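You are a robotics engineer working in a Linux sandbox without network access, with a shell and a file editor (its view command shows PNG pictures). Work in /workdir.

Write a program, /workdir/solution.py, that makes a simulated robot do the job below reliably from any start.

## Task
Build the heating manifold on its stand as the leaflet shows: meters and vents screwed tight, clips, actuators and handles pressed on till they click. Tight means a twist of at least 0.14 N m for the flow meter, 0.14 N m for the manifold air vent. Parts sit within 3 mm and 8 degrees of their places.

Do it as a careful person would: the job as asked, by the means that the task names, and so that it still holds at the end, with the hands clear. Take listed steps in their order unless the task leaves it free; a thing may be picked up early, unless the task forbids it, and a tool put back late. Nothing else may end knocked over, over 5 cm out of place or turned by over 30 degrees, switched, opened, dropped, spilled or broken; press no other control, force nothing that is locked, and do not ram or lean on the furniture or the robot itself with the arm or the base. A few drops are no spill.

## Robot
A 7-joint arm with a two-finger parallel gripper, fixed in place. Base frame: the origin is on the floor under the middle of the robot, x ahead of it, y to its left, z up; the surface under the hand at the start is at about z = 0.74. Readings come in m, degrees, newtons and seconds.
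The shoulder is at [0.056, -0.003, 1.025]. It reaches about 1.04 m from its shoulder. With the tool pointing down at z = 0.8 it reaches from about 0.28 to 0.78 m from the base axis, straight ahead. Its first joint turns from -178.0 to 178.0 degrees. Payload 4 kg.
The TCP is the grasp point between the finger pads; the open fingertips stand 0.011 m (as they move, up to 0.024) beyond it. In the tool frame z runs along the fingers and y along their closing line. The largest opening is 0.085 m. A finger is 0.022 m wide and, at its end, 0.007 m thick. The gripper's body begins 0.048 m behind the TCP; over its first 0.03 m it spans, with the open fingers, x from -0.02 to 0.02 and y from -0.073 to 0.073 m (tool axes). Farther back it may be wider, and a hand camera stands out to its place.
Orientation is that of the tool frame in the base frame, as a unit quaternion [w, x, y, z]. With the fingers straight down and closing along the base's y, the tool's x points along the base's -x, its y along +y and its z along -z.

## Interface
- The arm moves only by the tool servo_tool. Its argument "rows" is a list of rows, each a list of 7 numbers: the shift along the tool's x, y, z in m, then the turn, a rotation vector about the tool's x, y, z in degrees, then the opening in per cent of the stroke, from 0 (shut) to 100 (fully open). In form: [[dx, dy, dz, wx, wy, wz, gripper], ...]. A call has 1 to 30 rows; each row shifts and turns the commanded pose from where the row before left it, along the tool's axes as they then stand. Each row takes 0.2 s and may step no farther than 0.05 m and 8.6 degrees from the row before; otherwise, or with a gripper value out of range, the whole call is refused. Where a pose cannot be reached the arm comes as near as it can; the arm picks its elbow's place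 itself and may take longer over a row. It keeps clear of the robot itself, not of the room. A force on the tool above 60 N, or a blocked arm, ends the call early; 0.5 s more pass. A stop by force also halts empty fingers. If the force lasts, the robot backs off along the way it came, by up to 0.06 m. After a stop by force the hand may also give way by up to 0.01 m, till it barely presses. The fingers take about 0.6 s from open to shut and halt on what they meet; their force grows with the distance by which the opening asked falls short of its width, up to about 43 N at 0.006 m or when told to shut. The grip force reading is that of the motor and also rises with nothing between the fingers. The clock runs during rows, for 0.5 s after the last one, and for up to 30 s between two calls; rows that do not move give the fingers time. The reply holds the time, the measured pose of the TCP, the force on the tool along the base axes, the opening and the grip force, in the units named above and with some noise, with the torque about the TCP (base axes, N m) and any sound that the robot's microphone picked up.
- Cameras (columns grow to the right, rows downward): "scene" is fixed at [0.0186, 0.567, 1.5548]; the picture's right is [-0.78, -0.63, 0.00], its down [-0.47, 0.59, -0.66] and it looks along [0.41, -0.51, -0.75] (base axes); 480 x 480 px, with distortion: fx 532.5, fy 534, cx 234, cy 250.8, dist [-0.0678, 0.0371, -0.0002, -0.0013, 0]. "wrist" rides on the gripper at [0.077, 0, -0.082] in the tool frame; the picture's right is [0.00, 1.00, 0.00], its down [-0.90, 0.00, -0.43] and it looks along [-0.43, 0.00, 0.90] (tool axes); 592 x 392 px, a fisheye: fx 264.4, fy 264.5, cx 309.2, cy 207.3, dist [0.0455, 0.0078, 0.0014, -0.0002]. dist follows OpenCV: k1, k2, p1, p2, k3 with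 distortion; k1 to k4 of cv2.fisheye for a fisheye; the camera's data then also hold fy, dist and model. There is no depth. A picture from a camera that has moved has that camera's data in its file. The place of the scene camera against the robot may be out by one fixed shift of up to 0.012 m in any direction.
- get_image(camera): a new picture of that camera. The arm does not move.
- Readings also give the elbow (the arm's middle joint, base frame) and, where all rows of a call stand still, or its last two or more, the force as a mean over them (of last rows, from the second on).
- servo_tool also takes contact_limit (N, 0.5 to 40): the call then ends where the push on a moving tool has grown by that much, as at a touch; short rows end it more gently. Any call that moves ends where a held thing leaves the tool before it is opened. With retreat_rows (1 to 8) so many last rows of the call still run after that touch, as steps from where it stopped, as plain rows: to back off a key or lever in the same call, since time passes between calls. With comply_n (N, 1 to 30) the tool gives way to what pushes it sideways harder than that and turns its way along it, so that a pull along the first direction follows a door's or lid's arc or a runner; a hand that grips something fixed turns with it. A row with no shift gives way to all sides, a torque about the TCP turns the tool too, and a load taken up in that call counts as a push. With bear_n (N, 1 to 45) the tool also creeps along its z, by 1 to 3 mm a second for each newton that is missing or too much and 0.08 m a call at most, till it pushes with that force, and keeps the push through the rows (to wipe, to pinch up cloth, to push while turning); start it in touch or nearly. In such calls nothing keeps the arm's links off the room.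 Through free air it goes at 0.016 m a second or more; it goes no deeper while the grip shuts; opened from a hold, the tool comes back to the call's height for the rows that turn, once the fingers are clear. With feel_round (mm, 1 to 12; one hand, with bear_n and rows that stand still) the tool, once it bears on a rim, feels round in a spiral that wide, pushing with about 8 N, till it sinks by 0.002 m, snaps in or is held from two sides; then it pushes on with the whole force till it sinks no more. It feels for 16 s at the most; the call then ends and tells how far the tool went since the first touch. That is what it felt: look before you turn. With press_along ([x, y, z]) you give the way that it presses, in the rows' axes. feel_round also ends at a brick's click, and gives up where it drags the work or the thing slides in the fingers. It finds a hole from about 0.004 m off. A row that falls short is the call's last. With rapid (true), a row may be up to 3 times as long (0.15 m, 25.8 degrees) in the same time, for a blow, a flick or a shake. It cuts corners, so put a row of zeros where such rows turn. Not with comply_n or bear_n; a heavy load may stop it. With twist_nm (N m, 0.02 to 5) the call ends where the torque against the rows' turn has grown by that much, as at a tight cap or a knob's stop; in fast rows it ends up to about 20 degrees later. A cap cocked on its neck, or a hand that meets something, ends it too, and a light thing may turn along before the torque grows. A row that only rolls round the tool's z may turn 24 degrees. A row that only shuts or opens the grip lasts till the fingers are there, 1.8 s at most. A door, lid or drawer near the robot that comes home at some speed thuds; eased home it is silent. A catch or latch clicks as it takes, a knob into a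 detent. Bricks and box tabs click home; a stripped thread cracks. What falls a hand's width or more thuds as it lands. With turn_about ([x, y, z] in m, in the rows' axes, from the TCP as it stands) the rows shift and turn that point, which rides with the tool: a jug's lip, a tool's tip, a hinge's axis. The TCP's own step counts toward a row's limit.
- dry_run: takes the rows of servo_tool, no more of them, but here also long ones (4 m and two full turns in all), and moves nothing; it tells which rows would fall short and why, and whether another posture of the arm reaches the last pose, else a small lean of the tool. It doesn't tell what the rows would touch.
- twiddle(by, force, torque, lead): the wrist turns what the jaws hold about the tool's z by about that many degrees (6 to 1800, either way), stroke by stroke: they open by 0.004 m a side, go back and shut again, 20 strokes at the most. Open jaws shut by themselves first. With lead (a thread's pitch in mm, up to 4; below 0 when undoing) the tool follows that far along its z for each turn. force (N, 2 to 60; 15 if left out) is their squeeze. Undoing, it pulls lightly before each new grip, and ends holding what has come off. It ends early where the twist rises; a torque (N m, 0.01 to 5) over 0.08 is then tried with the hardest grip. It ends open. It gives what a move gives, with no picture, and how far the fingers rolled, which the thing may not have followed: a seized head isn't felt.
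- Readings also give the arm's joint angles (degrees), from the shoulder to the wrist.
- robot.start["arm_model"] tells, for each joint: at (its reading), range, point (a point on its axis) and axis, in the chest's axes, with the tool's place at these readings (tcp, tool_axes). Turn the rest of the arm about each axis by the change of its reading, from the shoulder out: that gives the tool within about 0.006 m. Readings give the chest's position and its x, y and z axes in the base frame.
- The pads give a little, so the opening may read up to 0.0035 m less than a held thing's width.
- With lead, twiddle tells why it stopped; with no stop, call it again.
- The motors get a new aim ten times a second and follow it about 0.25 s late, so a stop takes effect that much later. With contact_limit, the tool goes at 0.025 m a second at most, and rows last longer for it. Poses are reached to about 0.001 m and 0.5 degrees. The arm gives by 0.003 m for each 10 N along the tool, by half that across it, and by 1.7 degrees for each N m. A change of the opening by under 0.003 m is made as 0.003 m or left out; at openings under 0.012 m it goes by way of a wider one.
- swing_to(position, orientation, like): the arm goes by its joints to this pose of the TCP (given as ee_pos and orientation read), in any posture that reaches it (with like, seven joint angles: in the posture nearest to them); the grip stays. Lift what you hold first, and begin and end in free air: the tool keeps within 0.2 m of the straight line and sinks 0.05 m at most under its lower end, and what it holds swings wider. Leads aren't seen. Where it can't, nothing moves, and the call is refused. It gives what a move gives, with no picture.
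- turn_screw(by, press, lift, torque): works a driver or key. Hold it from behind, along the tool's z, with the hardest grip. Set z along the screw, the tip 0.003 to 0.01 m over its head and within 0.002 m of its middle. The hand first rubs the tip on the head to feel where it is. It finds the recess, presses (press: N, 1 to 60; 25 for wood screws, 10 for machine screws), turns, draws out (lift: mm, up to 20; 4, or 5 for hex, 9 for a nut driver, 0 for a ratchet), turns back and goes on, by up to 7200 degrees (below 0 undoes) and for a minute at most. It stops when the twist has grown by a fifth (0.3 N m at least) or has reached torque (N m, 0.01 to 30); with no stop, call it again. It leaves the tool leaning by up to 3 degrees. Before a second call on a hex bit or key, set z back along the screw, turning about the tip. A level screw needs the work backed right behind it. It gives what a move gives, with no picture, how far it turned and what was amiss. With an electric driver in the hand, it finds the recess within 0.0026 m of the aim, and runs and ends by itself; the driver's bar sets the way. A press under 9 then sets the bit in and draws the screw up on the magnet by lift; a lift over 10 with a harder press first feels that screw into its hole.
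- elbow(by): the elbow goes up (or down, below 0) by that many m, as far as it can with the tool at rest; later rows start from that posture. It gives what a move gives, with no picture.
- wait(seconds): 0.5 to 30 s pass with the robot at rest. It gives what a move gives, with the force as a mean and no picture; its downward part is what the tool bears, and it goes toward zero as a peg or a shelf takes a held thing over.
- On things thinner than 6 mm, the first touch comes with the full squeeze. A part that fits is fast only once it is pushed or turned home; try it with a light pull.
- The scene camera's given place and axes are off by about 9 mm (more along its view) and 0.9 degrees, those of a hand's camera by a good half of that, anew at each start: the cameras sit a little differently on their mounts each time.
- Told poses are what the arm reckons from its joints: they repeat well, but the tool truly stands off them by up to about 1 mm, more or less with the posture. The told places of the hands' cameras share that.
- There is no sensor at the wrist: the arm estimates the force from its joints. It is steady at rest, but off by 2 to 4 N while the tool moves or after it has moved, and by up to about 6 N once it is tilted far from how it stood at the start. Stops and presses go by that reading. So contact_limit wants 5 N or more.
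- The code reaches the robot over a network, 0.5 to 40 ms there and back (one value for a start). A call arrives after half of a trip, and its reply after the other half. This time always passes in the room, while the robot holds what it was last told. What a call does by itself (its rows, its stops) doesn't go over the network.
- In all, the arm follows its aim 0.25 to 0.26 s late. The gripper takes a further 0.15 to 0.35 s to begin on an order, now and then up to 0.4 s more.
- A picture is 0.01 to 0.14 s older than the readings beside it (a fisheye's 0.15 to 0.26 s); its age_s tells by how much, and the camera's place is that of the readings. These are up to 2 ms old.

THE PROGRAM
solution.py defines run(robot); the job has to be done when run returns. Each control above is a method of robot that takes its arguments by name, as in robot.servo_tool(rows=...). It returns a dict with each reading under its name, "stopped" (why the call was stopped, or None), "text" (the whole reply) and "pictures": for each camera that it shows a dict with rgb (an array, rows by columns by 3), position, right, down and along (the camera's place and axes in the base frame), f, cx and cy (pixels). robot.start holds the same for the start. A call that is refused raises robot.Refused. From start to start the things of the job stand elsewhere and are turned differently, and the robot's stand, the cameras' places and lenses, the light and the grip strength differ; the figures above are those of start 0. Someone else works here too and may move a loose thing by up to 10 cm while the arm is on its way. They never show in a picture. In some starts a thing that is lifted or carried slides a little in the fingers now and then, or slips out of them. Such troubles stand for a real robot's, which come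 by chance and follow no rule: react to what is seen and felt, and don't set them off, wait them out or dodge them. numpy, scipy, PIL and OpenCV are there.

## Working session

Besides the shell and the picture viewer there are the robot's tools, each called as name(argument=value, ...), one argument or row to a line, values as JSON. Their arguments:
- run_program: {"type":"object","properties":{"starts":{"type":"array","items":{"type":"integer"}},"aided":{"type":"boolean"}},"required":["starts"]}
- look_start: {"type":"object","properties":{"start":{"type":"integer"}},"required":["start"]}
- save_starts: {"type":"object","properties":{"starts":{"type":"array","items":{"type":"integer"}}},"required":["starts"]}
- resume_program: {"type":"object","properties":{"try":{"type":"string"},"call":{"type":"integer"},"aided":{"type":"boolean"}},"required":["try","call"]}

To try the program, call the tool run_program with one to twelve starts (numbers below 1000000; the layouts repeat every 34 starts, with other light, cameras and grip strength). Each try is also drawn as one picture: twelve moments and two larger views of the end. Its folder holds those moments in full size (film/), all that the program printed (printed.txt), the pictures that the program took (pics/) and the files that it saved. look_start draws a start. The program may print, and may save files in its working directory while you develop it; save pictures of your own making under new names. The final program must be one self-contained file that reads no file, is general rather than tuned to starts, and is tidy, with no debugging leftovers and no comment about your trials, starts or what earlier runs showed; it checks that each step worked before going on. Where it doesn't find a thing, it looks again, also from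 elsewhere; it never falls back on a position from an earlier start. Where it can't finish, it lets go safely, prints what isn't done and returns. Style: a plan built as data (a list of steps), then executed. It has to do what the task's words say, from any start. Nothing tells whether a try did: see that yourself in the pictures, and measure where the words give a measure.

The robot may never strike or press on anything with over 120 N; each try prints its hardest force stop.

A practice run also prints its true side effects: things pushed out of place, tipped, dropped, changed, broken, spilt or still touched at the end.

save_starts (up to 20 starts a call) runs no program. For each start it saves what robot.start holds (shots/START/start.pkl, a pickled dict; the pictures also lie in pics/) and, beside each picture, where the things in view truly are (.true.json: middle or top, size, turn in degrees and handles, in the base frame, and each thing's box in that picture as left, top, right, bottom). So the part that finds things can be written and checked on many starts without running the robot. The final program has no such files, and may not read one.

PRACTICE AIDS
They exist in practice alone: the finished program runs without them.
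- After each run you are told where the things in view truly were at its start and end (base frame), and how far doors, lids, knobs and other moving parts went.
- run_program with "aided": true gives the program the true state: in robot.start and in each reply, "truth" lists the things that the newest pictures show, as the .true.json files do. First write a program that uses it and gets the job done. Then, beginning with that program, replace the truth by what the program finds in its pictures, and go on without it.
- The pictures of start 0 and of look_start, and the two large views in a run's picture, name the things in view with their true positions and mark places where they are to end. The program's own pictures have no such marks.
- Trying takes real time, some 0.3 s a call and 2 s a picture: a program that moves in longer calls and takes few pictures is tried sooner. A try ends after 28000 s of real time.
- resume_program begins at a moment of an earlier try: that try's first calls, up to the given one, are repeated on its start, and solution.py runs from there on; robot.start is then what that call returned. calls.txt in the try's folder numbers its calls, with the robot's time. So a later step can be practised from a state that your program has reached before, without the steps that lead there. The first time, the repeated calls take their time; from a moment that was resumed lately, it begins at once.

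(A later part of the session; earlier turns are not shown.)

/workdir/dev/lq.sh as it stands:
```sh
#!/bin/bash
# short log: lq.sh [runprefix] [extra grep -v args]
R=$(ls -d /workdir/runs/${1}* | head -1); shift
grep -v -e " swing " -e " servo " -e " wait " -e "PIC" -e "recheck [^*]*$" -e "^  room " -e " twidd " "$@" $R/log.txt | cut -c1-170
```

```bash
cd /workdir; cat src/i_job.py
```

```text
# ---------------------------------------------------------------- the job

@dataclass(eq=False)
class Step:
    """One part to mount: on what and where, from how high it is lowered and how high it may then stand (mm), how it is fixed."""
    kind: Kind
    on: Kind
    place: np.ndarray
    lead_in: float
    proud: float
    fix: object = None


PLAN = [
    [Step(BARS[c], STAND, at(0, BAR_Y[c], BAR_Z[c]), 45, 4) for c in BARS],
    [Step(CLIP, bar, at(x, 0, -11) @ turn(Z, 90), 38, 5, Hand.press) for bar in BARS.values() for x in (-SADDLE_X, SADDLE_X)],
    [Step(HANDLES[c], BARS[c], at(STEM_X, 0, 23), 18, 6, Hand.press) for c in BARS],
    [Step(METER, BARS["red"], at(x, 0, 16), 22, 8, Hand.screw) for x in PORTS_X],
    [Step(RING, BARS["red"], at(x, 0, 40), 48, 4) for x in PORTS_X],
    [Step(VENT, bar, at(VENT_X, 0, 16), 22, 8, Hand.screw) for bar in BARS.values()],
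    [Step(ACTUATOR, BARS["blue"], at(x, 0, 19), 18, 5, Hand.press) for x in PORTS_X],
]
STEPS = [step for stage in PLAN for step in stage]
TRIES = 6


class Job:
    def __init__(self, robot):
        self.arm = Arm(robot)
        self.scene = Scene(self.arm)
        self.hand = Hand(self.arm, self.scene)
        self.done = {}

    def base(self, step):
        return next((thing for thing in self.scene.all(step.on) if not thing.loose), None)

    def seat(self, step):
        base = self.base(step)
        return (base.T if base else self.seat(next(other for other in STEPS if other.kind is step.on))) @ step.place

    def seated(self, step, thing):
        """Whether a part stands on the seat of a step."""
        kind, seat = step.kind, self.seat(step)
        offs = [apply(T, kind.shape.corners) - apply(seat, kind.shape.corners)
                for T in spins_of(kind, respun(kind, levelled(kind, thing.T), seat))]
        return any(np.abs(off[:, :2]).max() < 3 * MM and -3 * MM < off[:, 2].min() and off[:, 2].max() < step.proud * MM for off in offs)

    def free_seats(self):
        return [Thing(step.kind, self.seat(step)) for step in STEPS if step not in self.done and self.base(step)]

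    def loose(self, *kinds):
        return [thing for thing in self.scene.things if thing.loose and thing.kind in kinds]

    def terrain_when_built(self, *without):
        return Terrain(self.scene.bodies(*without) + [(step.kind.shape, self.seat(step)) for step in STEPS], self.scene.mishaps)

    def put_aside(self, thing):
        """Take a part to a free spot. Returns whether that could be done."""
        scene = self.scene
        for looked in (False, True):
            thing.T, terrain = levelled(thing.kind, thing.T), scene.terrain(thing)
            move = thing in scene.things and move_aside(thing, scene.stand.T, self.terrain_when_built(thing), terrain=terrain)
            if not move or np.abs(move.T - thing.T)[:3, 3].max() < 0.03:
                return False
            if not looked:
                scene.examine(thing.centre, thing)
        log('ASIDE', thing.kind.name, np.round(thing.centre / MM), np.round(move.T[:3, 3] / MM))  # DBG
        self.hand.shift_thing(thing, move)
        return True

    def shut_in(self, thing):
        """Whether a part lies where the manifold would make it hard to pick up."""
        if thing not in self.scene.things or np.linalg.norm(thing.centre - self.scene.stand.centre) > 0.25:
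            return False
        thing.T = levelled(thing.kind, thing.T)
        now, later = (min([grasp.cost for grasp in grasps(thing, terrain, thing.T, most=2)], default=np.inf)
                      for terrain in (self.scene.terrain(thing), self.terrain_when_built(thing, *self.loose(*BARS.values()))))
        log('  room', thing.kind.name, np.round((inverse(self.scene.stand.T) @ thing.T)[:3, 3] / MM), round(now, 1), round(later, 1))  # DBG
        return later > min(now + 2.5, 8)

    def clear_room(self):
        """Move the parts that the manifold would shut in."""
        for _ in range(4):
            moved = [self.attempt(self.move_away, thing) for thing in self.loose(*SMALL_PARTS) if self.shut_in(thing)]
            if all(result is False for result in moved):
                return

    def move_away(self, thing):
        return self.put_aside(thing) or self.push_aside(thing)

    def next_move(self, step, thing):
        """The next move of a part toward its seat, and whether it ends there."""
        thing.T, seat, terrain = levelled(thing.kind, thing.T), self.seat(step), self.scene.terrain(thing)
        move = move_to_seat(thing, seat, terrain)
        return move or move_toward_seat(thing, seat, self.scene.stand.T, terrain), move is not None

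    def push_aside(self, thing):
        """Push a part to where it lies more handily. Returns whether that could be done."""
        scene, thing.tries = self.scene, 0
        for looked in (False, True):
            push = thing in self.loose(*SMALL_PARTS) and way_to_push(thing, scene.stand.T, scene.terrain(thing), scene.terrain())
            if not push:
                return False
            if not looked:
                scene.examine(thing.centre, thing)
        log('PUSH', thing.kind.name, np.round(thing.centre / MM), np.round(push[2] / MM), int(lean_of(push[0])))  # DBG
        self.hand.push(thing, *push)
        scene.examine(thing.centre, thing)
        return True

    def make_room(self, thing):
        """Move a thing that can't be taken as it lies, or one next to it. Returns whether that could be done."""
        near = [other for other in self.loose(*SMALL_PARTS) if np.linalg.norm(other.centre - thing.centre) < 0.1]
        near.sort(key=lambda other: np.linalg.norm(other.centre - thing.centre))
        return any(map(self.put_aside, near)) or any(map(self.push_aside, near))

    def clear_seat(self, step):
        """Take away what has come to lie on the seat of a step."""
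        seat, skin = self.seat(step)[None], step.kind.shape.skin(6)
        for thing in self.loose(*SMALL_PARTS):
            if thing.kind is not step.kind and Terrain([thing.body]).gap(seat, skin, 2)[0] < MM:
                if not self.put_aside(thing) and thing in self.scene.things:
                    raise Setback(f"the place of the {step.kind.name} is not free")

    def choose(self, step):
        """The part for a step that is nearest to its seat and can be picked up, if any can."""
        scene, seat = self.scene, self.seat(step)
        if not self.loose(step.kind):
            scene.search_for(step.kind, np.r_[seat[:2, 3], BENCH], self.free_seats())
        parts = sorted(self.loose(step.kind), key=lambda thing: np.linalg.norm(thing.centre - seat[:3, 3]))
        if not parts:
            scene.enough[step.kind] = 0.65 * scene.enough.get(step.kind, SURE)
            raise Setback(f"no {step.kind.name} is found")
        return next((thing for thing in parts if len(parts) == 1 or self.seated(step, thing) or self.next_move(step, thing)[0]), parts[0])

    def get_ready(self, step):
        """Move a part till one more move takes it to its seat, with a close look before each. Returns it and that move.

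        One that stands on the seat needs no move, unless it has been tried in vain as it stands."""
        scene, thing = self.scene, None
        for _ in range(10):
            thing = thing if thing in scene.things else self.choose(step)
            scene.examine(thing.centre, thing, thing.kind.shape.radius)
            if thing not in scene.things or thing.tries >= 2 and self.push_aside(thing):
                continue
            move, last = (None, True) if not thing.tries and self.seated(step, thing) else self.next_move(step, thing)
            thing.tries += bool(move or last)
            log('MOVE', thing.kind.name, last, *(['cost %.1f' % move.cost, 'lean', int(lean_of(thing.T @ move.grasp.G)), int(lean_of(move.T @ move.grasp.G)), 'w', round(move.grasp.width / MM), np.round(thing.centre / MM), int(angle(thing.T[:3, 2], Z)), np.round(move.T[:3, 3] / MM)] if move else ['NONE']))  # DBG
            if last:
                return thing, move
            if move:
                self.hand.shift_thing(thing, move)
            elif not self.make_room(thing):
                break
        raise Setback(f"no {step.kind.name} can be brought to its place")

    def fit_on(self, step, move):
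        """Lower the part in the hand onto its seat, aiming anew if it does not go on."""
        hand, spin, height = self.hand, inverse(self.seat(step)) @ move.T, step.lead_in * MM
        for again in range(3):
            view = hand.carry(self.seat(step) @ spin, move.joints, height)
            seat, self.arm.heard = self.scene.refitted(self.base(step), view, hand.load) @ step.place @ spin, ""
            over = hand.lower_to(seat, height, 0.008)
            if over > step.proud * MM and again and step.on is not STAND:
                over -= hand.feel_in()
                log('  felt', round(over / MM, 1))  # DBG
            if -6 * MM < over < step.proud * MM:
                return hand.let_go(shift(z=max(over, 0)) @ seat)
            self.arm.rise(height - over + 0.01, 0.01)
        raise Setback(f"the {step.kind.name} does not go on")

    def mount(self, step):
        """Set a part on and fix it. Till it is fixed it counts as loose, so that a later try may take it off again."""
        self.clear_seat(step)
        thing, move = self.get_ready(step)
        self.arm.heard = ""
        try:
            if move:
                self.hand.pick(thing, move.grasp)
                self.fit_on(step, move)
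                thing.tries = 0
        except Stuck:
            if np.linalg.norm(thing.centre - apply(self.seat(step), step.kind.shape.centre)) > step.proud * MM:
                raise
            self.arm.heard = "snap"         # it has taken hold on its seat already
        if step.fix:
            step.fix(self.hand, thing)
        thing.T, thing.loose = shift(z=(self.seat(step) - thing.T)[2, 3]) @ thing.T, False
        self.done[step] = thing
        self.scene.view()  # DBG
        log('DONE', step.kind.name, STEPS.index(step), 'resume', self.arm.robot.n - 1)  # DBG
        keep('scene', [(x.kind.name, x.kind.shape.radius, x.T, x.loose) for x in self.scene.things], self.scene.mount, {STEPS.index(s): self.scene.things.index(self.done[s]) for s in self.done}, self.arm.robot.n - 1)  # DBG

    def check_bars(self):
        """Measure how the bars sit, and make room for the next steps. A bar that does not sit right is to be mounted anew."""
        scene = self.scene
        studies = [scene.study(view) for view in scene.measure_manifold()]
        for step in [step for step in PLAN[0] if step in self.done]:
            now = scene.rejudged(self.done[step], studies)
            log('  bar', round(now.sure, 2), np.round((inverse(self.seat(step)) @ now.T)[:3, 3] / MM, 1), round(angle(now.T[:3, 0], self.seat(step)[:3, 0]), 1), round(angle(now.T[:3, 2], Z), 1), self.seated(step, now))  # DBG
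            if now.sure < GONE or not self.seated(step, now):
                self.done.pop(step).loose = True
        if scene.missing():
            scene.search_bench()
        self.clear_room()

    def check_clips(self):
        """Something has popped: press the clips once more. One that is gone is to be mounted anew."""
        for step in [step for step in self.done if step.kind is CLIP]:
            self.arm.heard = ""
            if not self.hand.bear_down(self.done[step]):
                self.scene.forget(self.done.pop(step))
        self.arm.popped = False

    def attempt(self, action, *arguments):
        """What an action returns, or None after a setback."""
        try:
            return action(*arguments)
        except TROUBLES as setback:
            print("Setback:", setback)
            log('SETBACK', setback, '' if isinstance(setback, Setback) else 'BUG ' + __import__('traceback').format_exc())  # DBG
        for _ in range(3):
            with contextlib.suppress(*TROUBLES):
                return self.hand.recover(self.free_seats())

    def due(self):
        """The steps that are left of the first unfinished stage."""
        return next(filter(None, ([step for step in stage if step not in self.done] for stage in PLAN)), [])

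    def build(self):
        self.scene.survey()
        self.clear_room()
        tries = dict.fromkeys(STEPS, 0)
        while steps := [step for step in self.due() if tries[step] < 2 * TRIES]:
            step = min(steps, key=lambda step: tries[step] // TRIES)
            tries[step] += 1
            self.attempt(self.mount, step)
            if self.arm.popped:
                self.attempt(self.check_clips)
            if step in PLAN[0] and any(other is not step for other in self.done):
                self.attempt(self.check_bars)


def run(robot):
    robot = Proxy(robot)  # DBG
    job = Job(robot)
    try:
        job.build()
        job.hand.stand_clear()
    except TROUBLES as setback:
        print("Given up:", setback)
        log('GIVEN UP', __import__('traceback').format_exc())  # DBG
    left = [step.kind.name for step in STEPS if step not in job.done]
    print("Not done: " + ", ".join(left) if left else "The manifold is built.")
```

```bash
cd /workdir; cat src/g_scene.py
```

```text
# ---------------------------------------------------------------- keeping track of the bench

SIGHT = unit((-0.2, 0, 1))
UNSURVEYED = Shape([box("vague", (0, 1200), 1000, (0, 130))]), shift(z=BENCH)
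BEYOND_BENCH = Shape([box("vague", 750, (390, 500), (0, 900))] + [box("vague", (x, 1.1 * x), (-200, 500), (0, 900)) for x in (-700, 700)])


def grid_on(T, x, y):
    return apply(T, np.stack(np.meshgrid(np.arange(*x, 0.004), np.arange(*y, 0.004), [0], indexing="ij"), -1)[:, :, 0])


def viewpoints(place, distance, terrain, joints, earlier, rolls):
    """Tool poses and joint angles for a clear look at a place, unlike the earlier views (also in roll), the best first."""
    tools = pose(place) @ ATTITUDES @ pose(-SIGHT * distance - CAMERA[:3, 3])
    q, cost = postures(tools)
    cost = cost + np.abs(q - joints).sum(-1) / 250
    q, cost = q[np.arange(len(q)), cost.argmin(1)], cost.min(1)
    back = -tools[:, :3, :3] @ SIGHT
    line = place + Z * 0.01 + back[:, None] * np.linspace(0.04, distance, 40)[:, None]
    cost += 6 * (1 - back[:, 2]) + sum(2 * (line[..., 2] < terrain.under(line, margin)).any(1) for margin in (2, 14))
    for view in earlier:
        to = view.eye - place
        cost += 4 * np.exp((back @ unit(to) - 1) / 0.1) * (np.linalg.norm(to) < distance * 1.4)
        cost += rolls * np.exp((tools[:, :3, 0] @ view.tool[:3, 0] - 1) / 0.4)
    k = np.argsort(cost)[:np.isfinite(cost).sum()]
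    fingers, body = hand_points(0, 0)
    if len(k):
        k = k[(terrain.gap(tools[k], np.vstack([fingers[::12], body[::5]]), 24) > 0.025) & terrain.arm_clear(q[k])]
    return zip(tools[k[:3]], q[k[:3]])


class Scene:
    """What lies where, as far as the hand's camera has shown."""

    def __init__(self, arm):
        self.arm, self.mount, self.stand = arm, CAMERA, None
        self.things, self.unknown, self.terrains = [], [UNSURVEYED], {}
        self.mishaps = []                   # tool poses at which something went wrong
        self.misses, self.phantoms = [], []
        self.enough = {}                    # how sure a find must be, for kinds that have been hard to find

    def all(self, kind):
        return [thing for thing in self.things if thing.kind is kind]

    def missing(self):
        return [kind for kind in (*BARS.values(), *FITTINGS, *SMALL_PARTS) if len(self.all(kind)) < kind.count]

    def bodies(self, *without):
        return [thing.body for thing in self.things if thing not in without]

    def terrain(self, *without):
        bodies = self.bodies(*without) + self.unknown
        key = tuple((shape, T.tobytes()) for shape, T in bodies)
        if key not in self.terrains:
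            self.terrains = {**dict(list(self.terrains.items())[-2:]), key: Terrain(bodies, self.mishaps)}
        return self.terrains[key]

    def forget(self, thing):
        self.things = [other for other in self.things if other is not thing]

    def missed(self, thing):
        """The fingers have closed on nothing. The second time at one place, what shows there is taken for a phantom."""
        if any(overlap(thing, other) for other in self.misses):
            self.forget(thing)
            self.phantoms.append(thing)
        self.misses.append(Thing(thing.kind, thing.T))

    def view(self):
        self.arm.read(self.arm.robot.wait(seconds=0.5))
        picture = self.arm.robot.get_image(camera="wrist")["pictures"]["wrist"]
        return View(picture, self.arm.tool[:3, 3], self.arm.width, self.mount)

    def study(self, view):
        return Study(view, self.bodies(), self.stand and self.stand.T)

    def look_at(self, place, distance, earlier=(), rolls=0):
        """Take the empty hand to where it sees a place well. Returns a list of one view, or of none."""
        if self.arm.opening:
            self.arm.jaws(0)
        terrain = self.terrain()
        for farther in (1, 1.25, 1.55):
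            for tool, joints in viewpoints(place, distance * farther, terrain, self.arm.joints, earlier, rolls):
                with contextlib.suppress(Setback):
                    self.arm.travel(terrain, tool, joints)
                    return [self.view()]
        return []

    def look_round(self, place, distance, count, earlier=(), rolls=0):
        views = []
        for _ in range(count):
            views += self.look_at(place, distance, [*earlier, *views], rolls)
        return views

    def find_stand(self):
        """Sweep the bench for the stand. Returns the views taken."""
        views, grid = [], grid_on(shift(z=BENCH), (0.1, 0.76), (-0.66, 0.66))
        for reach, azimuths in ((0.46, (0, -24, -48, 24, 48)), (0.58, (72, 36, 0, -36, -72)), (0.4, (-84, -12, 12, 84))):
            for azimuth in azimuths:
                views += self.look_at(apply(turn(Z, azimuth), (reach, 0, BENCH)) + SHOULDER * X, 0.37)
            studies = [Study(view, []) for view in views]
            found = find(STAND, 3, studies, grid, Terrain([]), [])
            log('STAND', [round(f.sure, 2) for f in found])  # DBG
            for thing in [thing for thing in found if thing.sure > GONE and np.linalg.norm((thing.centre - SHOULDER)[:2]) < 0.75][:2]:
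                if close := self.prove_stand(thing, studies):
                    return views + close
        raise Setback("the stand is not found")

    def prove_stand(self, found, studies):
        """Learn from close views of the stand how the camera sits on the hand. Returns them, or none if it is not the stand."""
        T = found.T if found.T[:3, 1] @ (found.centre - SHOULDER) > 0 else found.T @ turn(Z, 180)
        self.stand = Thing(STAND, T, loose=False)
        self.things = [self.stand, Thing(LEAFLET_ROOM, T @ at(10, 180), loose=False)]
        near = [study.view for study in clearest(studies, STAND.shape, self.stand.centre, 3)]
        self.mount, _ = calibrate([self.stand], near, self.mount)
        close = self.look_round(self.stand.centre, 0.25, 6, rolls=3)
        self.mount, support = calibrate([self.stand], near + close, self.mount)
        log('CALIB', round(support, 2), np.round((self.mount - CAMERA)[:3, 3] / MM, 1), np.round(self.stand.T[:3, 3] / MM, 1), round(heading(self.stand.T[:3, 0]), 2))  # DBG
        if support < 0.3:
            self.mount, self.stand, self.things, close = CAMERA, None, [], []
        for study in studies:
            study.view.set_mount(self.mount)
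        return close

    def bench_grid(self):
        return grid_on(self.stand.T, (-0.62, 0.62), (-0.28, 0.34))

    def over_bench(self, thing):
        x, y, _ = apply(inverse(self.stand.T), thing.centre)
        return abs(x) < 0.66 and -0.29 < y < 0.4

    def sweep(self):
        """Views of the whole bench."""
        views = []
        for y, xs in ((-0.17, (-0.44, -0.22, 0, 0.22, 0.44)), (0.12, (0.44, 0.22, 0, -0.22, -0.44))):
            for x in xs:
                views += self.look_at(apply(self.stand.T, (x, y, 0)), 0.31)
        return views

    def survey(self):
        """Find the stand, the leaflet and all that lies about."""
        studies, (room,) = [self.study(view) for view in self.find_stand() + self.sweep()], self.all(LEAFLET_ROOM)
        found = find(LEAFLET, 1, studies, self.bench_grid(), Terrain([]), self.bodies(room))
        log('LEAF', [(round(f.sure, 2), np.round((inverse(self.stand.T) @ f.T)[:2, 3] / MM)) for f in found])  # DBG
        if found and found[0].sure > SURE:
            room.T = found[0].T
        self.take_stock(studies, self.bench_grid(), 3)

    def find_missing(self, studies, grid):
        """Add the things that are found. Returns what calls for a closer look."""
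        doubts = []
        for kind in self.missing():
            count = kind.count - len(self.all(kind))
            beneath = [thing.body for thing in self.things if kind.grips and (
                thing.kind in (STAND, *FITTINGS) or not thing.loose and grid[0, 0, 2] > BENCH + 0.03)]
            sockets = [thing.T @ place for thing in self.things for place in SOCKETS.get((kind, thing.kind), ())]
            found = find(kind, count, studies, grid, Terrain(beneath), self.bodies(), sockets)
            taken = self.phantoms + [thing for thing in self.things if thing.kind is kind or thing.kind.grips and thing.loose]
            found = [thing for thing in found if self.over_bench(thing) and not any(overlap(thing, other) for other in taken)]
            good = [thing for thing in found[:count] if thing.sure > self.enough.get(kind, SURE)]
            self.things += good
            doubts += [thing for thing in good if thing.sure < PLAIN and kind.grips]
            doubts += [thing for thing in found[len(good):count + 1] if thing.sure > (0.08 if len(good) < count else SURE)]
            log('  FIND', kind.name, count, [(round(f.sure, 2), *np.int32(np.round(f.centre / MM)).tolist()) for f in found[:count + 1]])  # DBG
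        return doubts

    def take_stock(self, studies, grid, rounds):
        """Find what is missing, with closer looks at what is in doubt."""
        for left in range(rounds, 0, -1):
            doubts = self.find_missing(studies, grid)
            self.unknown = [(BEYOND_BENCH, self.stand.T)]
            if not doubts or left == 1:
                return
            for thing in sorted(doubts, key=lambda thing: heading(thing.centre - SHOULDER)):
                distance = 0.17 + thing.kind.shape.radius
                studies = studies + [self.study(view) for view in self.look_at(thing.centre, distance, [s.view for s in studies])]
            for thing in doubts:
                self.forget(thing)

    def rejudged(self, thing, studies, afresh=False):
        """The thing as the studies show it. With afresh, a pose that they leave in doubt is also searched for anew."""
        bodies = self.bodies(thing)
        studies = [study.expecting(bodies) for study in studies]
        now = either_way(thing.kind, thing.T, studies, bodies)
        if afresh and GONE < now.sure < (1 if thing.kind in SMALL_PARTS else PLAIN) and thing.on_bench:
            ground = Terrain([other.body for other in self.things if other.kind in (STAND, *FITTINGS)])
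            T = search(thing.kind, np.r_[thing.centre[:2], BENCH], studies, ground)
            return max(now, either_way(thing.kind, T, studies, bodies), key=lambda found: found.sure - 0.1 * (found is not now))
        return now

    def recheck(self, studies, place, wanted=None):
        """Refit the loose things round a place, and forget those that are gone. Returns whether all are still there."""
        count = len(self.things)
        near = [thing for thing in self.things if thing.loose and np.linalg.norm(thing.centre - place) < 0.13 + thing.kind.shape.radius]
        for thing in sorted(near, key=lambda thing: -thing.kind.shape.radius):
            now = self.rejudged(thing, studies, thing is wanted)
            keep('recheck', thing.kind.name, now.T, now.sure, now.seen, thing is wanted, self.mount)  # DBG
            log('  recheck', thing.kind.name, '*' * (thing is wanted), round(now.sure, 2), round(now.seen, 2), np.round((now.centre - thing.centre) / MM, 1))  # DBG
            if now.sure < 0.75 * self.enough.get(thing.kind, SURE) if thing is wanted else now.sure < GONE and now.seen > 0.7 * len(studies):
                self.forget(thing)
            elif thing is wanted or now.sure > PLAIN and now.seen > 1.4:
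                thing.T = now.T
        return len(self.things) == count

    def examine(self, place, wanted=None, size=0.03):
        """Look at a place from two sides, and bring the knowledge of it up to date."""
        studies = [self.study(view) for view in self.look_round(place, 0.16 + size, 2)]
        complete = self.recheck(studies, place, wanted)
        grid = grid_on(shift(*place[:2], BENCH), (-0.2, 0.2), (-0.2, 0.2))
        self.take_stock(studies, grid, 1 if complete and wanted else 3)

    def search_bench(self):
        """Look over the whole bench anew for what is missing or has been moved."""
        studies = [self.study(view) for view in self.sweep()]
        for thing in [thing for thing in self.things if thing.loose]:
            if self.rejudged(thing, studies).sure < SURE:
                self.forget(thing)
        self.take_stock(studies, self.bench_grid(), 3)

    def search_manifold(self, kind, seats):
        """Look for a part that may have fallen onto one of its seats, onto the stand's board or onto a bar."""
        views, count = [], len(self.all(kind))
        for x in (-0.08, 0.08):
            views += self.look_round(apply(self.stand.T, (x, 0, 0.05)), 0.24, 3, views)
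        studies = [self.study(view) for view in views]
        seated = max((self.rejudged(seat, studies) for seat in seats if seat.kind is kind), key=lambda thing: thing.sure, default=None)
        log('  seated?', kind.name, seated and round(seated.sure, 2))  # DBG
        if seated and seated.sure > SURE and not any(overlap(seated, thing) for thing in self.phantoms + self.all(kind)):
            self.things.append(seated)
        bars = [thing for thing in self.things if thing.kind in BARS.values() and not thing.loose]
        for grid in [grid_on(self.stand.T, (-0.3, 0.3), (-0.28, 0.25))] + [
                grid_on(bar.T @ at(z=20), (-0.18, 0.17), (-0.04, 0.04)) for bar in bars]:
            if len(self.all(kind)) == count:
                self.take_stock(studies, grid, 3)

    def search_for(self, kind, place, seats):
        """Look for a part that has fallen at a place, in ever wider rounds."""
        count = len(self.all(kind))
        searches = [lambda: self.examine(place, size=0.1), lambda: self.search_manifold(kind, seats), self.search_bench]
        for i in (1, 0, 2) if np.linalg.norm((place - self.stand.centre)[:2]) < 0.2 else (0, 2, 1):
            if len(self.all(kind)) == count:
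                searches[i]()
        log('  searched', kind.name, [np.round(apply(inverse(self.stand.T), t.centre) / MM).tolist() + [round(angle(t.T[:3, 2], Z))] for t in self.all(kind)[count:]])  # DBG

    def measure_manifold(self):
        """Fit the stand, the bars and the camera's place on the hand together, on close views from all round. Returns these."""
        parts, views = [thing for thing in self.things if not thing.loose and thing.kind in (STAND, *BARS.values())], []
        for x in (-0.09, 0.09):
            views += self.look_round(apply(self.stand.T, (x, 0, 0.11)), 0.18, 3, views, rolls=3)
        before = [thing.T for thing in parts]  # DBG
        self.mount, support = calibrate(parts, views, self.mount)
        log('CALIB', round(support, 2), np.round((self.mount - CAMERA)[:3, 3] / MM, 1), [(np.round((inverse(b) @ t.T)[:3, 3] / MM, 1), round(heading((inverse(b) @ t.T)[:3, 0]), 2)) for b, t in zip(before, parts)])  # DBG
        return views

    def refitted(self, base, view, load):
        """The pose of what a load is about to be set on, as it shows from the hand's present posture."""
        bodies = self.bodies(base) + [(load.thing.kind.shape, view.tool @ load.H)]
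        T, support = fit(*base.body, [view], (0.5, 0.5, 0, 0, 0, 0.1), hiding(bodies), (5, 3))
        log('  refit', base.kind.name, round(support, 2), np.round((T - base.T)[:3, 3] / MM, 1), round(heading((inverse(base.T) @ T)[:3, 0]), 2))  # DBG
        return T if support > 0.25 else base.T
```

```bash
cd /workdir; cat dev/e50.py; ls runs | tail -20; dev/lq.sh 041_start0 | tail -70
```

```text
# ---- experiment: drop each bar once on its way
del PLAN[1:]
_carry,_swing=Hand.carry,Arm.swing; DROPPED=[]; ARMED=[]
def carry(s,T,joints,height):
    if s.load.thing.kind in BARS.values() and s.load.thing.kind not in DROPPED: DROPPED.append(s.load.thing.kind); ARMED.append(np.random.default_rng(int(abs(T[:3,3].sum())*1e6)).uniform(0.1,0.8))
    return _carry(s,T,joints,height)
def swing(s,goal,joints,splits=2):
    if ARMED:
        f=ARMED.pop(); q=s.joints+f*(joints-s.joints); _swing(s,tool_and_forearm(q[None])[0][0],q)
        log('INJECT',round(f,2),np.round(s.tool[:3,3]/MM)); s.jaws(0.045); s.hold(4); s.jaws(0); s.hold(3); raise Setback('injected')
    return _swing(s,goal,joints,splits)
Hand.carry,Arm.swing=carry,swing
TRIES=2
039_start46
039_start47
039_start48
039_start51
039_start52
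040_start53
040_start54
040_start56
040_start57
040_start58
040_start59
040_start60
040_start61
040_start62
041_start0
041_start1
041_start15
041_start2
041_start5
041_start9
  hover return bar 0.55 1.13 [-0.2 -0.3  0. ] 0.0
  inhand return bar 1945 0.54
  refit stand 0.57 [-0.2 -0.2 -0. ] 0.03
  set return bar True [ 0.5 -0.1 40.2] [ 3.  -1.3 -5.2] 
  inhand return bar 1945 0.53
  refit stand 0.58 [-0.2 -0.2 -0. ] 0.03
  set return bar True [ 0.   0.2 40. ] [ 1.6 -0.4 -4.5] 
  inhand return bar 1945 0.53
  refit stand 0.57 [-0.3 -0.4 -0. ] 0.02
  set return bar True [ 0.1 -0.2 40. ] [ 0.8 -1.1 -3.4] 
SETBACK the return bar does not go on 
  inhand return bar 1945 0.55
  inhand return bar 1945 0.52
  set return bar True [ 0.6 -0.2  0.2] [ 0.7 -0.1 -7.5] 
  recheck flow bar * 1.25 1.85 [-0.1 -0.4 -1.2]
MOVE flow bar True cost 0.6 lean 5 0 w 32 [426. -25. 782.] 5 [570. -50. 862.]
  hover flow bar 1.31 0.58 [-0.5 -0.   0. ] 0.0
INJECT 0.59 [518. -34. 960.]
SETBACK injected 
  seated? flow bar 0.0
  FIND flow bar 1 [(0.99, 495, -52, 767)]
  searched flow bar [[3.0, -30.0, 27.0, 92]]
  recheck flow bar * 1.37 2.22 [ 0.2  0.  -0.2]
MOVE flow bar False cost 4.3 lean 1 0 w 24 [495. -52. 767.] 90 [ 479. -526.  759.]
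  hover flow bar 0.77 0.96 [ 0.3  0.3 -0. ] 0.3
  inhand flow bar 852 0.52
  set flow bar True [-0.4  0.2 -0.3] [ 1.2 -1.2 -6.5] 
  recheck flow bar * 0.89 2.39 [-0.3 -0.3  1.2]
MOVE flow bar False cost 3.9 lean 36 54 w 24 [ 485. -530.  761.] 91 [ 439. -453.  780.]
  hover flow bar 0.81 1.06 [0.5 0.2 0. ] 0.3
  inhand flow bar 1278 0.16
  set flow bar True [-0.4 -0.1 -3.9] [ 1.6 -2.6 -9.9] 
  recheck flow bar * 0.0 1.62 [ 0.8  2.3 -7.4]
  FIND flow bar 1 [(1.12, 451, -456, 760)]
  recheck flow bar * 1.0 2.09 [-0.1 -0.  -0. ]
MOVE flow bar False cost 2.9 lean 5 5 w 68 [ 451. -456.  760.] 91 [ 481. -523.  759.]
  hover flow bar 0.79 0.72 [-0.8  0.5  0. ] 0.2
  inhand flow bar 902 0.65
  set flow bar True [ 0.3 -0.3  1.6] [ 2.2 -0.8 -7.5] 
  recheck flow bar * 0.91 2.04 [ 0.9 -0.9  1.6]
MOVE flow bar False cost 4.6 lean 36 55 w 24 [ 486. -531.  761.] 91 [ 449. -484.  780.]
  hover flow bar 0.56 1.01 [ 0.1 -0.  -0. ] 0.2
SETBACK the fingers meet something 
  recheck return bar * 1.4 1.96 [-0.2  0.2  0.2]
MOVE return bar True cost 0.4 lean 0 0 w 32 [ 526. -290.  777.] 0 [480. -50. 807.]
  hover return bar 0.76 0.75 [-0.1 -0.   0. ] 0.1
  inhand return bar 1176 0.59
  refit stand 0.55 [-0.3 -0.2  0. ] -0.12
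  set return bar True [ 0.3 -0.1  0.3] [ 2.   1.4 -5.3] 
DONE return bar 0 resume 441 wall 628 cpu 91
  recheck flow bar * 0.9 2.2 [0.2 0.8 0.6]
MOVE flow bar False cost 4.3 lean 36 55 w 24 [ 486. -531.  760.] 91 [ 519. -286.  780.]
  hover flow bar 0.85 0.98 [ 0.4  0.4 -0. ] 0.0
  inhand flow bar 1839 0.1
  set flow bar True [ 0.1  0.5 -3.4] [ 3.6 -1.  -4.8] 
  recheck flow bar * 0 1.78 [0. 0. 0.]
  FIND flow bar 1 [(0.66, 521, -300, 760)]
  FIND flow bar 1 [(0.72, 520, -300, 760)]
  recheck flow bar * 0.73 2.21 [ 0.2 -0.5 -0. ]
MOVE flow bar False cost 2.1 lean 4 0 w 24 [ 521. -300.  760.] 94 [ 529. -296.  759.]
  hover flow bar 0.51 0.96 [-0.1 -0.7  0. ] 0.3
SETBACK the fingers meet something 
CALIB 0.43 [3.2 4.5 0.4] [(array([ 0.2,  0.1, -0. ]), -0.06), (array([-0.5,  0. , -0. ]), -0.15)] wall 728 cpu 99
  bar 1.22 [-0.5 -0.3  0.2] 0.2 0.4 True
  recheck flow bar * 0.77 2.2 [-0.2  0.2  0.2]
MOVE flow bar False cost 2.2 lean 5 0 w 24 [ 520. -301.  760.] 95 [ 529. -297.  759.]
  hover flow bar 0.48 1.15 [0.7 0.6 0. ] 0.1
SETBACK the fingers meet something 
CALIB 0.45 [3.  4.3 0.9] [(array([-0.3, -0.1, -0. ]), -0.09), (array([-0.2,  0.1, -0. ]), 0.02)] wall 772 cpu 104
  bar 1.48 [-0.4  0.  -0.1] 0.1 0.3 True
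```

```bash
cd /workdir; cat dev/sh.py; cat dev/proxy.py; grep -n -e PIC -e inhand -e "MOVE" -e hover -e SETB runs/041_start0/log.txt | sed -n '/lean 36 54/,$p' | cut -c1-150 | head -50
```

```text
import pickle,sys,glob
sys.path.insert(0,'/workdir')
from dev.tools import sheet
def load(run):
    D=[]; f=open(run+'/pics.pkl','rb')
    while True:
        try: D.append(pickle.load(f))
        except Exception: return D
if __name__=='__main__':
    a=sys.argv[1:]; run=sorted(glob.glob('/workdir/runs/*'))[-1]
    if a and '_' in a[0]: run=sorted(glob.glob('/workdir/runs/'+a.pop(0)+'*'))[0]
    full=a and a[0]=='f' and a.pop(0)
    D=load(run); k=[int(x) for x in a] or range(len(D))
    sheet([D[i]['pic']['rgb'] if full else D[i]['pic']['rgb'][60:380,130:490] for i in k],3 if full else 4,labels=['%d %s'%(i,D[i]['tag'][5:]) for i in k],scale=0.9 if full else 1)

import pickle
STD=('time_s','ee_pos','orientation','contact_force','moment','gripper_width','gripper_force','joint angles','elbow','chest position','chest axes','mean force',"joints allow a turn about the tool's z of",'stops so far','truth')
LOG=open('log.txt','w')
import time
T0=time.time()
def log(*a): print(*a,*(['wall %d cpu %d'%(time.time()-T0,time.process_time())] if str(a[0]) in('DONE','LEAF','CALIB') else []),file=LOG,flush=True)
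KEEP=open('keep.pkl','wb'); NPIC=[0]
def keep(*a): pickle.dump((NPIC[0]-1,)+a,KEEP); KEEP.flush()
class Proxy:
    def __init__(s,robot): s.r=robot; s.start=robot.start; s.Refused=robot.Refused; s.n=0; s.last=robot.start; s.D=[]; s.f=open('pics.pkl','wb')
    def __getattr__(s,name):
        def call(**kw):
            import sys
            f=sys._getframe(1); names=[]
            while f and len(names)<5:
                if f.f_code.co_name not in ('rows','call','<lambda>','<genexpr>'): names.append(f.f_code.co_name)
                f=f.f_back
            who='<'.join(n for n in names[:3])
            try: r=getattr(s.r,name)(**kw)
            except s.Refused as e: log('REFUSED',name,who,e,s.last['joint angles'],s.last['ee_pos'],{k:np.round(v,3).tolist() for k,v in kw.items() if k!='rows'}); raise
            s.n+=1
            if name=='get_image':
                pickle.dump(dict(tag=who,pic=r['pictures'][kw['camera']],p=np.array(s.last['ee_pos']),w=s.last['gripper_width'],n=s.n,truth=r.get('truth')),s.f); s.f.flush(); s.D.append(0); NPIC[0]+=1
                log(s.n,'PIC',len(s.D)-1,who); return r
            s.last=r
            ex=[l for l in r['text'].split('\n') if l.split(':')[0] not in STD]
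            if name!='wait' or ex: log(s.n,name[:5],who,r['time_s'],np.round(np.array(r['ee_pos'])*1000,1),'F',r['contact_force'],*(['q',np.int32(np.round(r['joint angles'])).tolist()] if name=='swing_to' else []),'w',r['gripper_width'],r['gripper_force'],*['%s=%s'%x for x in kw.items() if x[0] in('bear_n','feel_round','by')],*[e.replace('the force on the tool changed by as much as was asked','TOUCH').split('; the commanded pose now')[0][:330] for e in ex])
            return r
        return call

RESUME=('',-1)
def resumed(job):
    if not RESUME[0]: return False
    import glob
    f=open(sorted(glob.glob('/workdir/runs/'+RESUME[0]+'*'))[0]+'/keep.pkl','rb')
    while True:
        rec=pickle.load(f)
        if rec[1]=='scene' and len(rec[4])==RESUME[1]: break
    kinds=[STAND,LEAFLET_ROOM,*BARS.values(),*FITTINGS,*SMALL_PARTS]; sc=job.scene; sc.unknown=[]; sc.mount=rec[3]
    sc.things=[Thing(min([k for k in kinds if k.name==n],key=lambda k:abs(k.shape.radius-r)),T,loose=l) for n,r,T,l in rec[2]]; sc.stand=sc.things[0]; sc.unknown=[(BEYOND_BENCH,sc.stand.T)]
    job.done={STEPS[i]:sc.things[j] for i,j in rec[4].items()}; job.arm.robot.n=rec[5]
    return True

_build=Job.build
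def build(job):
    if resumed(job):
        job.scene.survey=lambda:None
    _build(job)
Job.build=build
334:MOVE flow bar False cost 3.9 lean 36 54 w 24 [ 485. -530.  761.] 91 [ 439. -453.  780.]
337:317 PIC 63 view<reach_round<pick
338:  hover flow bar 0.81 1.06 [0.5 0.2 0. ] 0.3
349:329 PIC 64 view<pick<shift_thing
357:338 PIC 65 view<look_at_load<carry
358:  inhand flow bar 1278 0.16
368:348 PIC 66 view<look_at<look_round
370:351 PIC 67 view<look_at<look_round
380:354 PIC 68 view<look_at<look_round
382:357 PIC 69 view<look_at<look_round
389:MOVE flow bar False cost 2.9 lean 5 5 w 68 [ 451. -456.  760.] 91 [ 481. -523.  759.]
393:362 PIC 70 view<reach_round<pick
394:  hover flow bar 0.79 0.72 [-0.8  0.5  0. ] 0.2
401:370 PIC 71 view<pick<shift_thing
406:376 PIC 72 view<look_at_load<carry
407:  inhand flow bar 902 0.65
422:391 PIC 73 view<look_at<look_round
424:394 PIC 74 view<look_at<look_round
429:MOVE flow bar False cost 4.6 lean 36 55 w 24 [ 486. -531.  761.] 91 [ 449. -484.  780.]
433:399 PIC 75 view<reach_round<pick
434:  hover flow bar 0.56 1.01 [ 0.1 -0.  -0. ] 0.2
442:SETBACK the fingers meet something 
446:411 PIC 76 view<look_at<look_round
448:414 PIC 77 view<look_at<look_round
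454:MOVE return bar True cost 0.4 lean 0 0 w 32 [ 526. -290.  777.] 0 [480. -50. 807.]
458:419 PIC 78 view<reach_round<pick
459:  hover return bar 0.76 0.75 [-0.1 -0.   0. ] 0.1
465:426 PIC 79 view<pick<mount
471:433 PIC 80 view<look_at_load<carry
472:  inhand return bar 1176 0.59
482:442 PIC 81 view<mount<attempt
486:446 PIC 82 view<look_at<look_round
488:449 PIC 83 view<look_at<look_round
492:MOVE flow bar False cost 4.3 lean 36 55 w 24 [ 486. -531.  760.] 91 [ 519. -286.  780.]
496:454 PIC 84 view<reach_round<pick
497:  hover flow bar 0.85 0.98 [ 0.4  0.4 -0. ] 0.0
508:466 PIC 85 view<pick<shift_thing
515:474 PIC 86 view<look_at_load<carry
516:  inhand flow bar 1839 0.1
528:486 PIC 87 view<look_at<look_round
530:489 PIC 88 view<look_at<look_round
537:492 PIC 89 view<look_at<take_stock
540:495 PIC 90 view<look_at<look_round
542:498 PIC 91 view<look_at<look_round
547:MOVE flow bar False cost 2.1 lean 4 0 w 24 [ 521. -300.  760.] 94 [ 529. -296.  759.]
550:502 PIC 92 view<reach_round<pick
551:  hover flow bar 0.51 0.96 [-0.1 -0.7  0. ] 0.3
559:SETBACK the fingers meet something 
565:516 PIC 93 view<look_at<look_round
567:519 PIC 94 view<look_at<look_round
```

```bash
cd /workdir; for s in 1 5 9 15 2; do echo == $s; dev/lq.sh 041_start$s/ -e FIND -e recheck -e CALIB -e "^  bar" -e refit -e hover | sed -n '/INJECT/,$p' | cut -c1-130; done
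```

```text
== 1
== 5
== 9
== 15
== 2grep: /workdir/runs/041_start1/calls.txt/log.txt: Not a directory
grep: /workdir/runs/041_start5/calls.txt/log.txt: Not a directory
grep: /workdir/runs/041_start9/calls.txt/log.txt: Not a directory
grep: /workdir/runs/041_start15/calls.txt/log.txt: Not a directory
grep: /workdir/runs/041_start2/calls.txt/log.txt: Not a directory
```

```bash
cd /workdir; for s in 1 5 9 15 2; do echo == $s; grep -e INJ -e MOVE -e SETB -e inhand -e "  set" -e DONE -e searched runs/041_start$s/log.txt | sed -n '/INJECT/,$p' | cut -c1-110; done; ./py dev/sh.py 041_start0 f 63 64 65 66 75 85 86 87 92
```

```text
== 1
INJECT 0.27 [ 439. -135.  960.]
SETBACK injected 
  searched return bar [[39.0, -18.0, 27.0, 92]]
MOVE return bar False cost 3.9 lean 2 0 w 24 [ 507. -139.  767.] 91 [ 373. -581.  760.]
  inhand return bar 1743 0.11 SLID 0.44 [-0.5 -0.  -0.6] -7.4
  set return bar True [ 0.5  0.3 -0.6] [ 0.8  0.5 -2.3] 
MOVE return bar False cost 4.0 lean 47 44 w 24 [ 365. -581.  761.] 92 [ 442. -454.  780.]
  inhand return bar 1506 0.09
  set return bar True [0.2 0.5 1.6] [ 2.1  2.7 -3. ] 
MOVE return bar False cost 3.1 lean 43 24 w 24 [ 461. -455.  765.] 68 [ 442. -454.  780.]
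  inhand return bar 1495 0.16 SLID 0.26 [-0.6  0.  -0.3] -0.6
  set return bar True [ 1.7  0.  -0.7] [ 3.   1.4 -2. ] 
MOVE return bar False cost 3.7 lean 37 54 w 24 [ 459. -454.  760.] 92 [ 449. -466.  780.]
  inhand return bar 2036 0.15 SLID 0.4 [ 0.4 -0.  -0.5] -8.7
  set return bar True [ 0.2 -0.4  0.6] [ 1.7 -0.6  3.8] 
MOVE return bar True cost 0.5 lean 0 0 w 32 [ 447. -460.  777.] 0 [ 480. -100.  807.]
  inhand return bar 943 0.51
  set return bar True [ 0.3  0.5 -0.3] [ 2.3  0.4 -2.2] 
DONE return bar 0 resume 327 wall 545 cpu 88
MOVE flow bar True cost 1.3 lean 0 0 w 32 [336.  92. 782.] 0 [ 570. -100.  862.]
INJECT 0.39 [447.  52. 925.]
SETBACK injected 
  searched flow bar [[-213.0, -203.0, 21.0, 91]]
MOVE flow bar False cost 5.5 lean 43 49 w 24 [323. 114. 761.] 93 [568. 374. 780.]
SETBACK the fingers meet something 
MOVE flow bar False cost 6.6 lean 38 54 w 24 [323. 113. 762.] 93 [572. 383. 780.]
SETBACK the fingers meet something 
MOVE flow bar False cost 7.2 lean 43 49 w 24 [323. 113. 762.] 93 [569. 373. 780.]
SETBACK the fingers meet something 
== 5
INJECT 0.31 [505.  99. 962.]
SETBACK injected 
  searched return bar [[333.0, 9.0, 21.0, 91]]
MOVE return bar False cost 3.5 lean 42 50 w 24 [ 484. -133.  760.] 92 [ 562. -160.  780.]
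  inhand return bar 1215 0.56
  set return bar True [-0.4 -0.7  1.9] [-0.1  1.5 -3.6] heard: thud, thud, thud
MOVE return bar True cost 0.5 lean 0 0 w 32 [ 554. -163.  777.] 0 [430. 200. 807.]
  inhand return bar 1108 0.59
  set return bar True [ 0.3  0.2 -0.7] [ 1.1  0.7 -5.2] 
DONE return bar 0 resume 194 wall 379 cpu 68
MOVE flow bar True cost 0.3 lean 0 0 w 32 [285. 392. 782.] 0 [520. 200. 862.]
INJECT 0.71 [465. 284. 946.]
SETBACK injected 
  searched flow bar [[-83.0, 3.0, 49.0, 0]]
MOVE flow bar True cost 4.6 lean 0 0 w 24 [477. 283. 789.] 0 [520. 200. 862.]
  inhand flow bar 1403 0.6
  set flow bar True [-0.   0.1  0.2] [-0.9 -0.2 -3.8] 
DONE flow bar 1 resume 339 wall 573 cpu 104
== 9
INJECT 0.66 [458.  25. 922.]
SETBACK injected 
  searched return bar [[-1.0, -83.0, 54.0, 30]]
MOVE return bar False cost 4.0 lean 13 25 w 24 [442.  51. 794.] 29 [ 359. -427.  780.]
  inhand return bar 1913 0.45
  set return bar True [0.4 0.1 1. ] [ 1.  -2.5 -3.7] 
MOVE return bar True cost 0.4 lean 0 0 w 32 [ 366. -430.  777.] 0 [480.  50. 807.]
  inhand return bar 984 0.51
  set return bar True [ 0.6 -0.  -0.3] [ 0.2 -1.1 -5.9] 
DONE return bar 0 resume 193 wall 415 cpu 86
MOVE flow bar True cost 0.4 lean 0 0 w 32 [335. 242. 783.] 0 [570.  50. 862.]
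INJECT 0.75 [526. 129. 950.]
SETBACK injected 
  searched flow bar [[-82.0, 1.0, 49.0, 0]]
MOVE flow bar True cost 3.6 lean 0 0 w 24 [526. 132. 790.] 0 [570.  50. 862.]
  inhand flow bar 1641 0.51
  set flow bar True [ 0.2 -0.2  0.8] [ 0.5 -2.6 -4.8] 
DONE flow bar 1 resume 301 wall 554 cpu 104
== 15
INJECT 0.22 [523.  68. 965.]
SETBACK injected 
  searched return bar [[202.0, 51.0, 21.0, 93]]
MOVE return bar False cost 1.5 lean 2 0 w 68 [528.  97. 761.] 92 [564.  59. 760.]
  inhand return bar 613 0.68
  set return bar True [ 0.5 -0.1  2.2] [-0.9 -1.3 -6.1] 
MOVE return bar False cost 3.4 lean 37 54 w 24 [556.  59. 761.] 92 [589.  20. 780.]
  inhand return bar 1228 0.13
  set return bar True [-0.4 -0.5  3. ] [ 0.1 -0.1 -5.1] 
MOVE return bar True cost 0.4 lean 0 0 w 32 [597.   8. 776.] 0 [431. 300. 807.]
SETBACK the held thing left the tool; the commanded pose is now the measured one 
  searched return bar [[21.0, -20.0, 83.0, 68]]
MOVE flow bar True cost 0.3 lean 0 0 w 32 [285. 492. 782.] 0 [521. 300. 862.]
INJECT 0.12 [318. 483. 902.]
SETBACK injected 
  searched flow bar [[-192.0, -101.0, 25.0, 74]]
MOVE flow bar False cost 3.3 lean 18 0 w 68 [374. 491. 764.] 71 [549.  16. 760.]
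  inhand flow bar 903 0.35 SLID 0.64 [-0.   0.   7.1] 0.3
  set flow bar True [-0.2 -0.3 -0.1] [-1.4 -2.5 -5.9] heard: thud
MOVE flow bar False cost 3.1 lean 42 49 w 24 [557.  20. 762.] 92 [563.  20. 780.]
  inhand flow bar 1184 0.1
  set flow bar True [-0.   0.5 -0.6] [-1.1 -1.7 -3.2] heard: thud
MOVE flow bar False cost 3.1 lean 41 50 w 24 [557.  15. 760.] 91 [549.  20. 780.]
  inhand flow bar 1416 0.1
  set flow bar True [-0.5  0.3 -3.2] [-1.1 -1.4 -5.8] heard: thud
MOVE flow bar False cost 3.1 lean 42 49 w 24 [557.  12. 760.] 92 [563.  20. 780.]
SETBACK the fingers meet something 
MOVE return bar False cost 6.0 lean 16 50 w 24 [458. 280. 822.] 66 [ 321. -187.  780.]
  inhand return bar 2046 0.15
  set return bar True [ 0.2 -0.   1.2] [ 0.3 -1.3 -4.6] heard: thud
MOVE return bar False cost 6.9 lean 36 54 w 24 [ 351. -162.  761.] 91 [ 354. -175.  780.]
  inhand return bar 2074 0.17 SLID 0.25 [ 0.6 -0.  -0.1] -16.6
  set return bar True [ 0.1 -0.   0.7] [-1.7 -0.1 -4.9] heard: thud
MOVE return bar True cost 0.5 lean 0 0 w 32 [ 355. -182.  777.] 0 [431. 300. 807.]
SETBACK the held thing left the tool; the commanded pose is now the measured one 
  searched return bar [[-8.0, -145.0, 20.0, 90]]
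MOVE return bar False cost 6.2 lean 36 54 w 24 [330. 308. 760.] 91 [ 354. -175.  780.]
  inhand return bar 2021 0.1
  set return bar False [  0.2  -0.3 -12.7] [-0.1 -1.  -5.7] heard: thud
MOVE return bar False cost 5.4 lean 36 55 w 24 [ 349. -183.  760.] 91 [ 361. -187.  780.]
SETBACK the return bar is not where it was 
MOVE flow bar False cost 3.4 lean 38 54 w 24 [558.  14. 760.] 93 [563.  20. 780.]
SETBACK the fingers meet something 
MOVE flow bar False cost 5.2 lean 42 49 w 24 [557.  14. 761.] 92 [563.  20. 780.]
SETBACK stopped in row 4: the held thing left the tool; the commanded pose is now the measured one 
  searched flow bar [[347.0, 74.0, 20.0, 92]]
== 2
INJECT 0.54 [452.   1. 925.]
SETBACK injected 
  searched return bar [[6.0, -74.0, 54.0, 50]]
MOVE return bar False cost 4.4 lean 15 45 w 24 [449.  -7. 794.] 44 [ 491. -404.  780.]
  inhand return bar 2121 0.48
  set return bar True [-0.  -0.2  1.6] [ 0.  -2.1 -2.6] 
MOVE return bar True cost 0.6 lean 1 0 w 32 [ 484. -401.  777.] 1 [480.  -0. 807.]
  inhand return bar 907 0.14 SLID 0.38 [ 0.1 -0.   5.9] -1.6
  set return bar True [ 0.3 -0.1  0.2] [-1.6 -2.1 -4.5] 
DONE return bar 0 resume 239 wall 467 cpu 94
MOVE flow bar True cost 0.4 lean 0 0 w 32 [334. 192. 783.] 0 [570.  -0. 862.]
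INJECT 0.62 [499. 110. 939.]
SETBACK injected 
  searched flow bar []
  searched flow bar [[-131.0, 26.0, 74.0, 91]]
MOVE flow bar False NONE
SETBACK no flow bar can be brought to its place 
MOVE flow bar False NONE
SETBACK no flow bar can be brought to its place 
MOVE flow bar False NONE
SETBACK no flow bar can be brought to its place 
```

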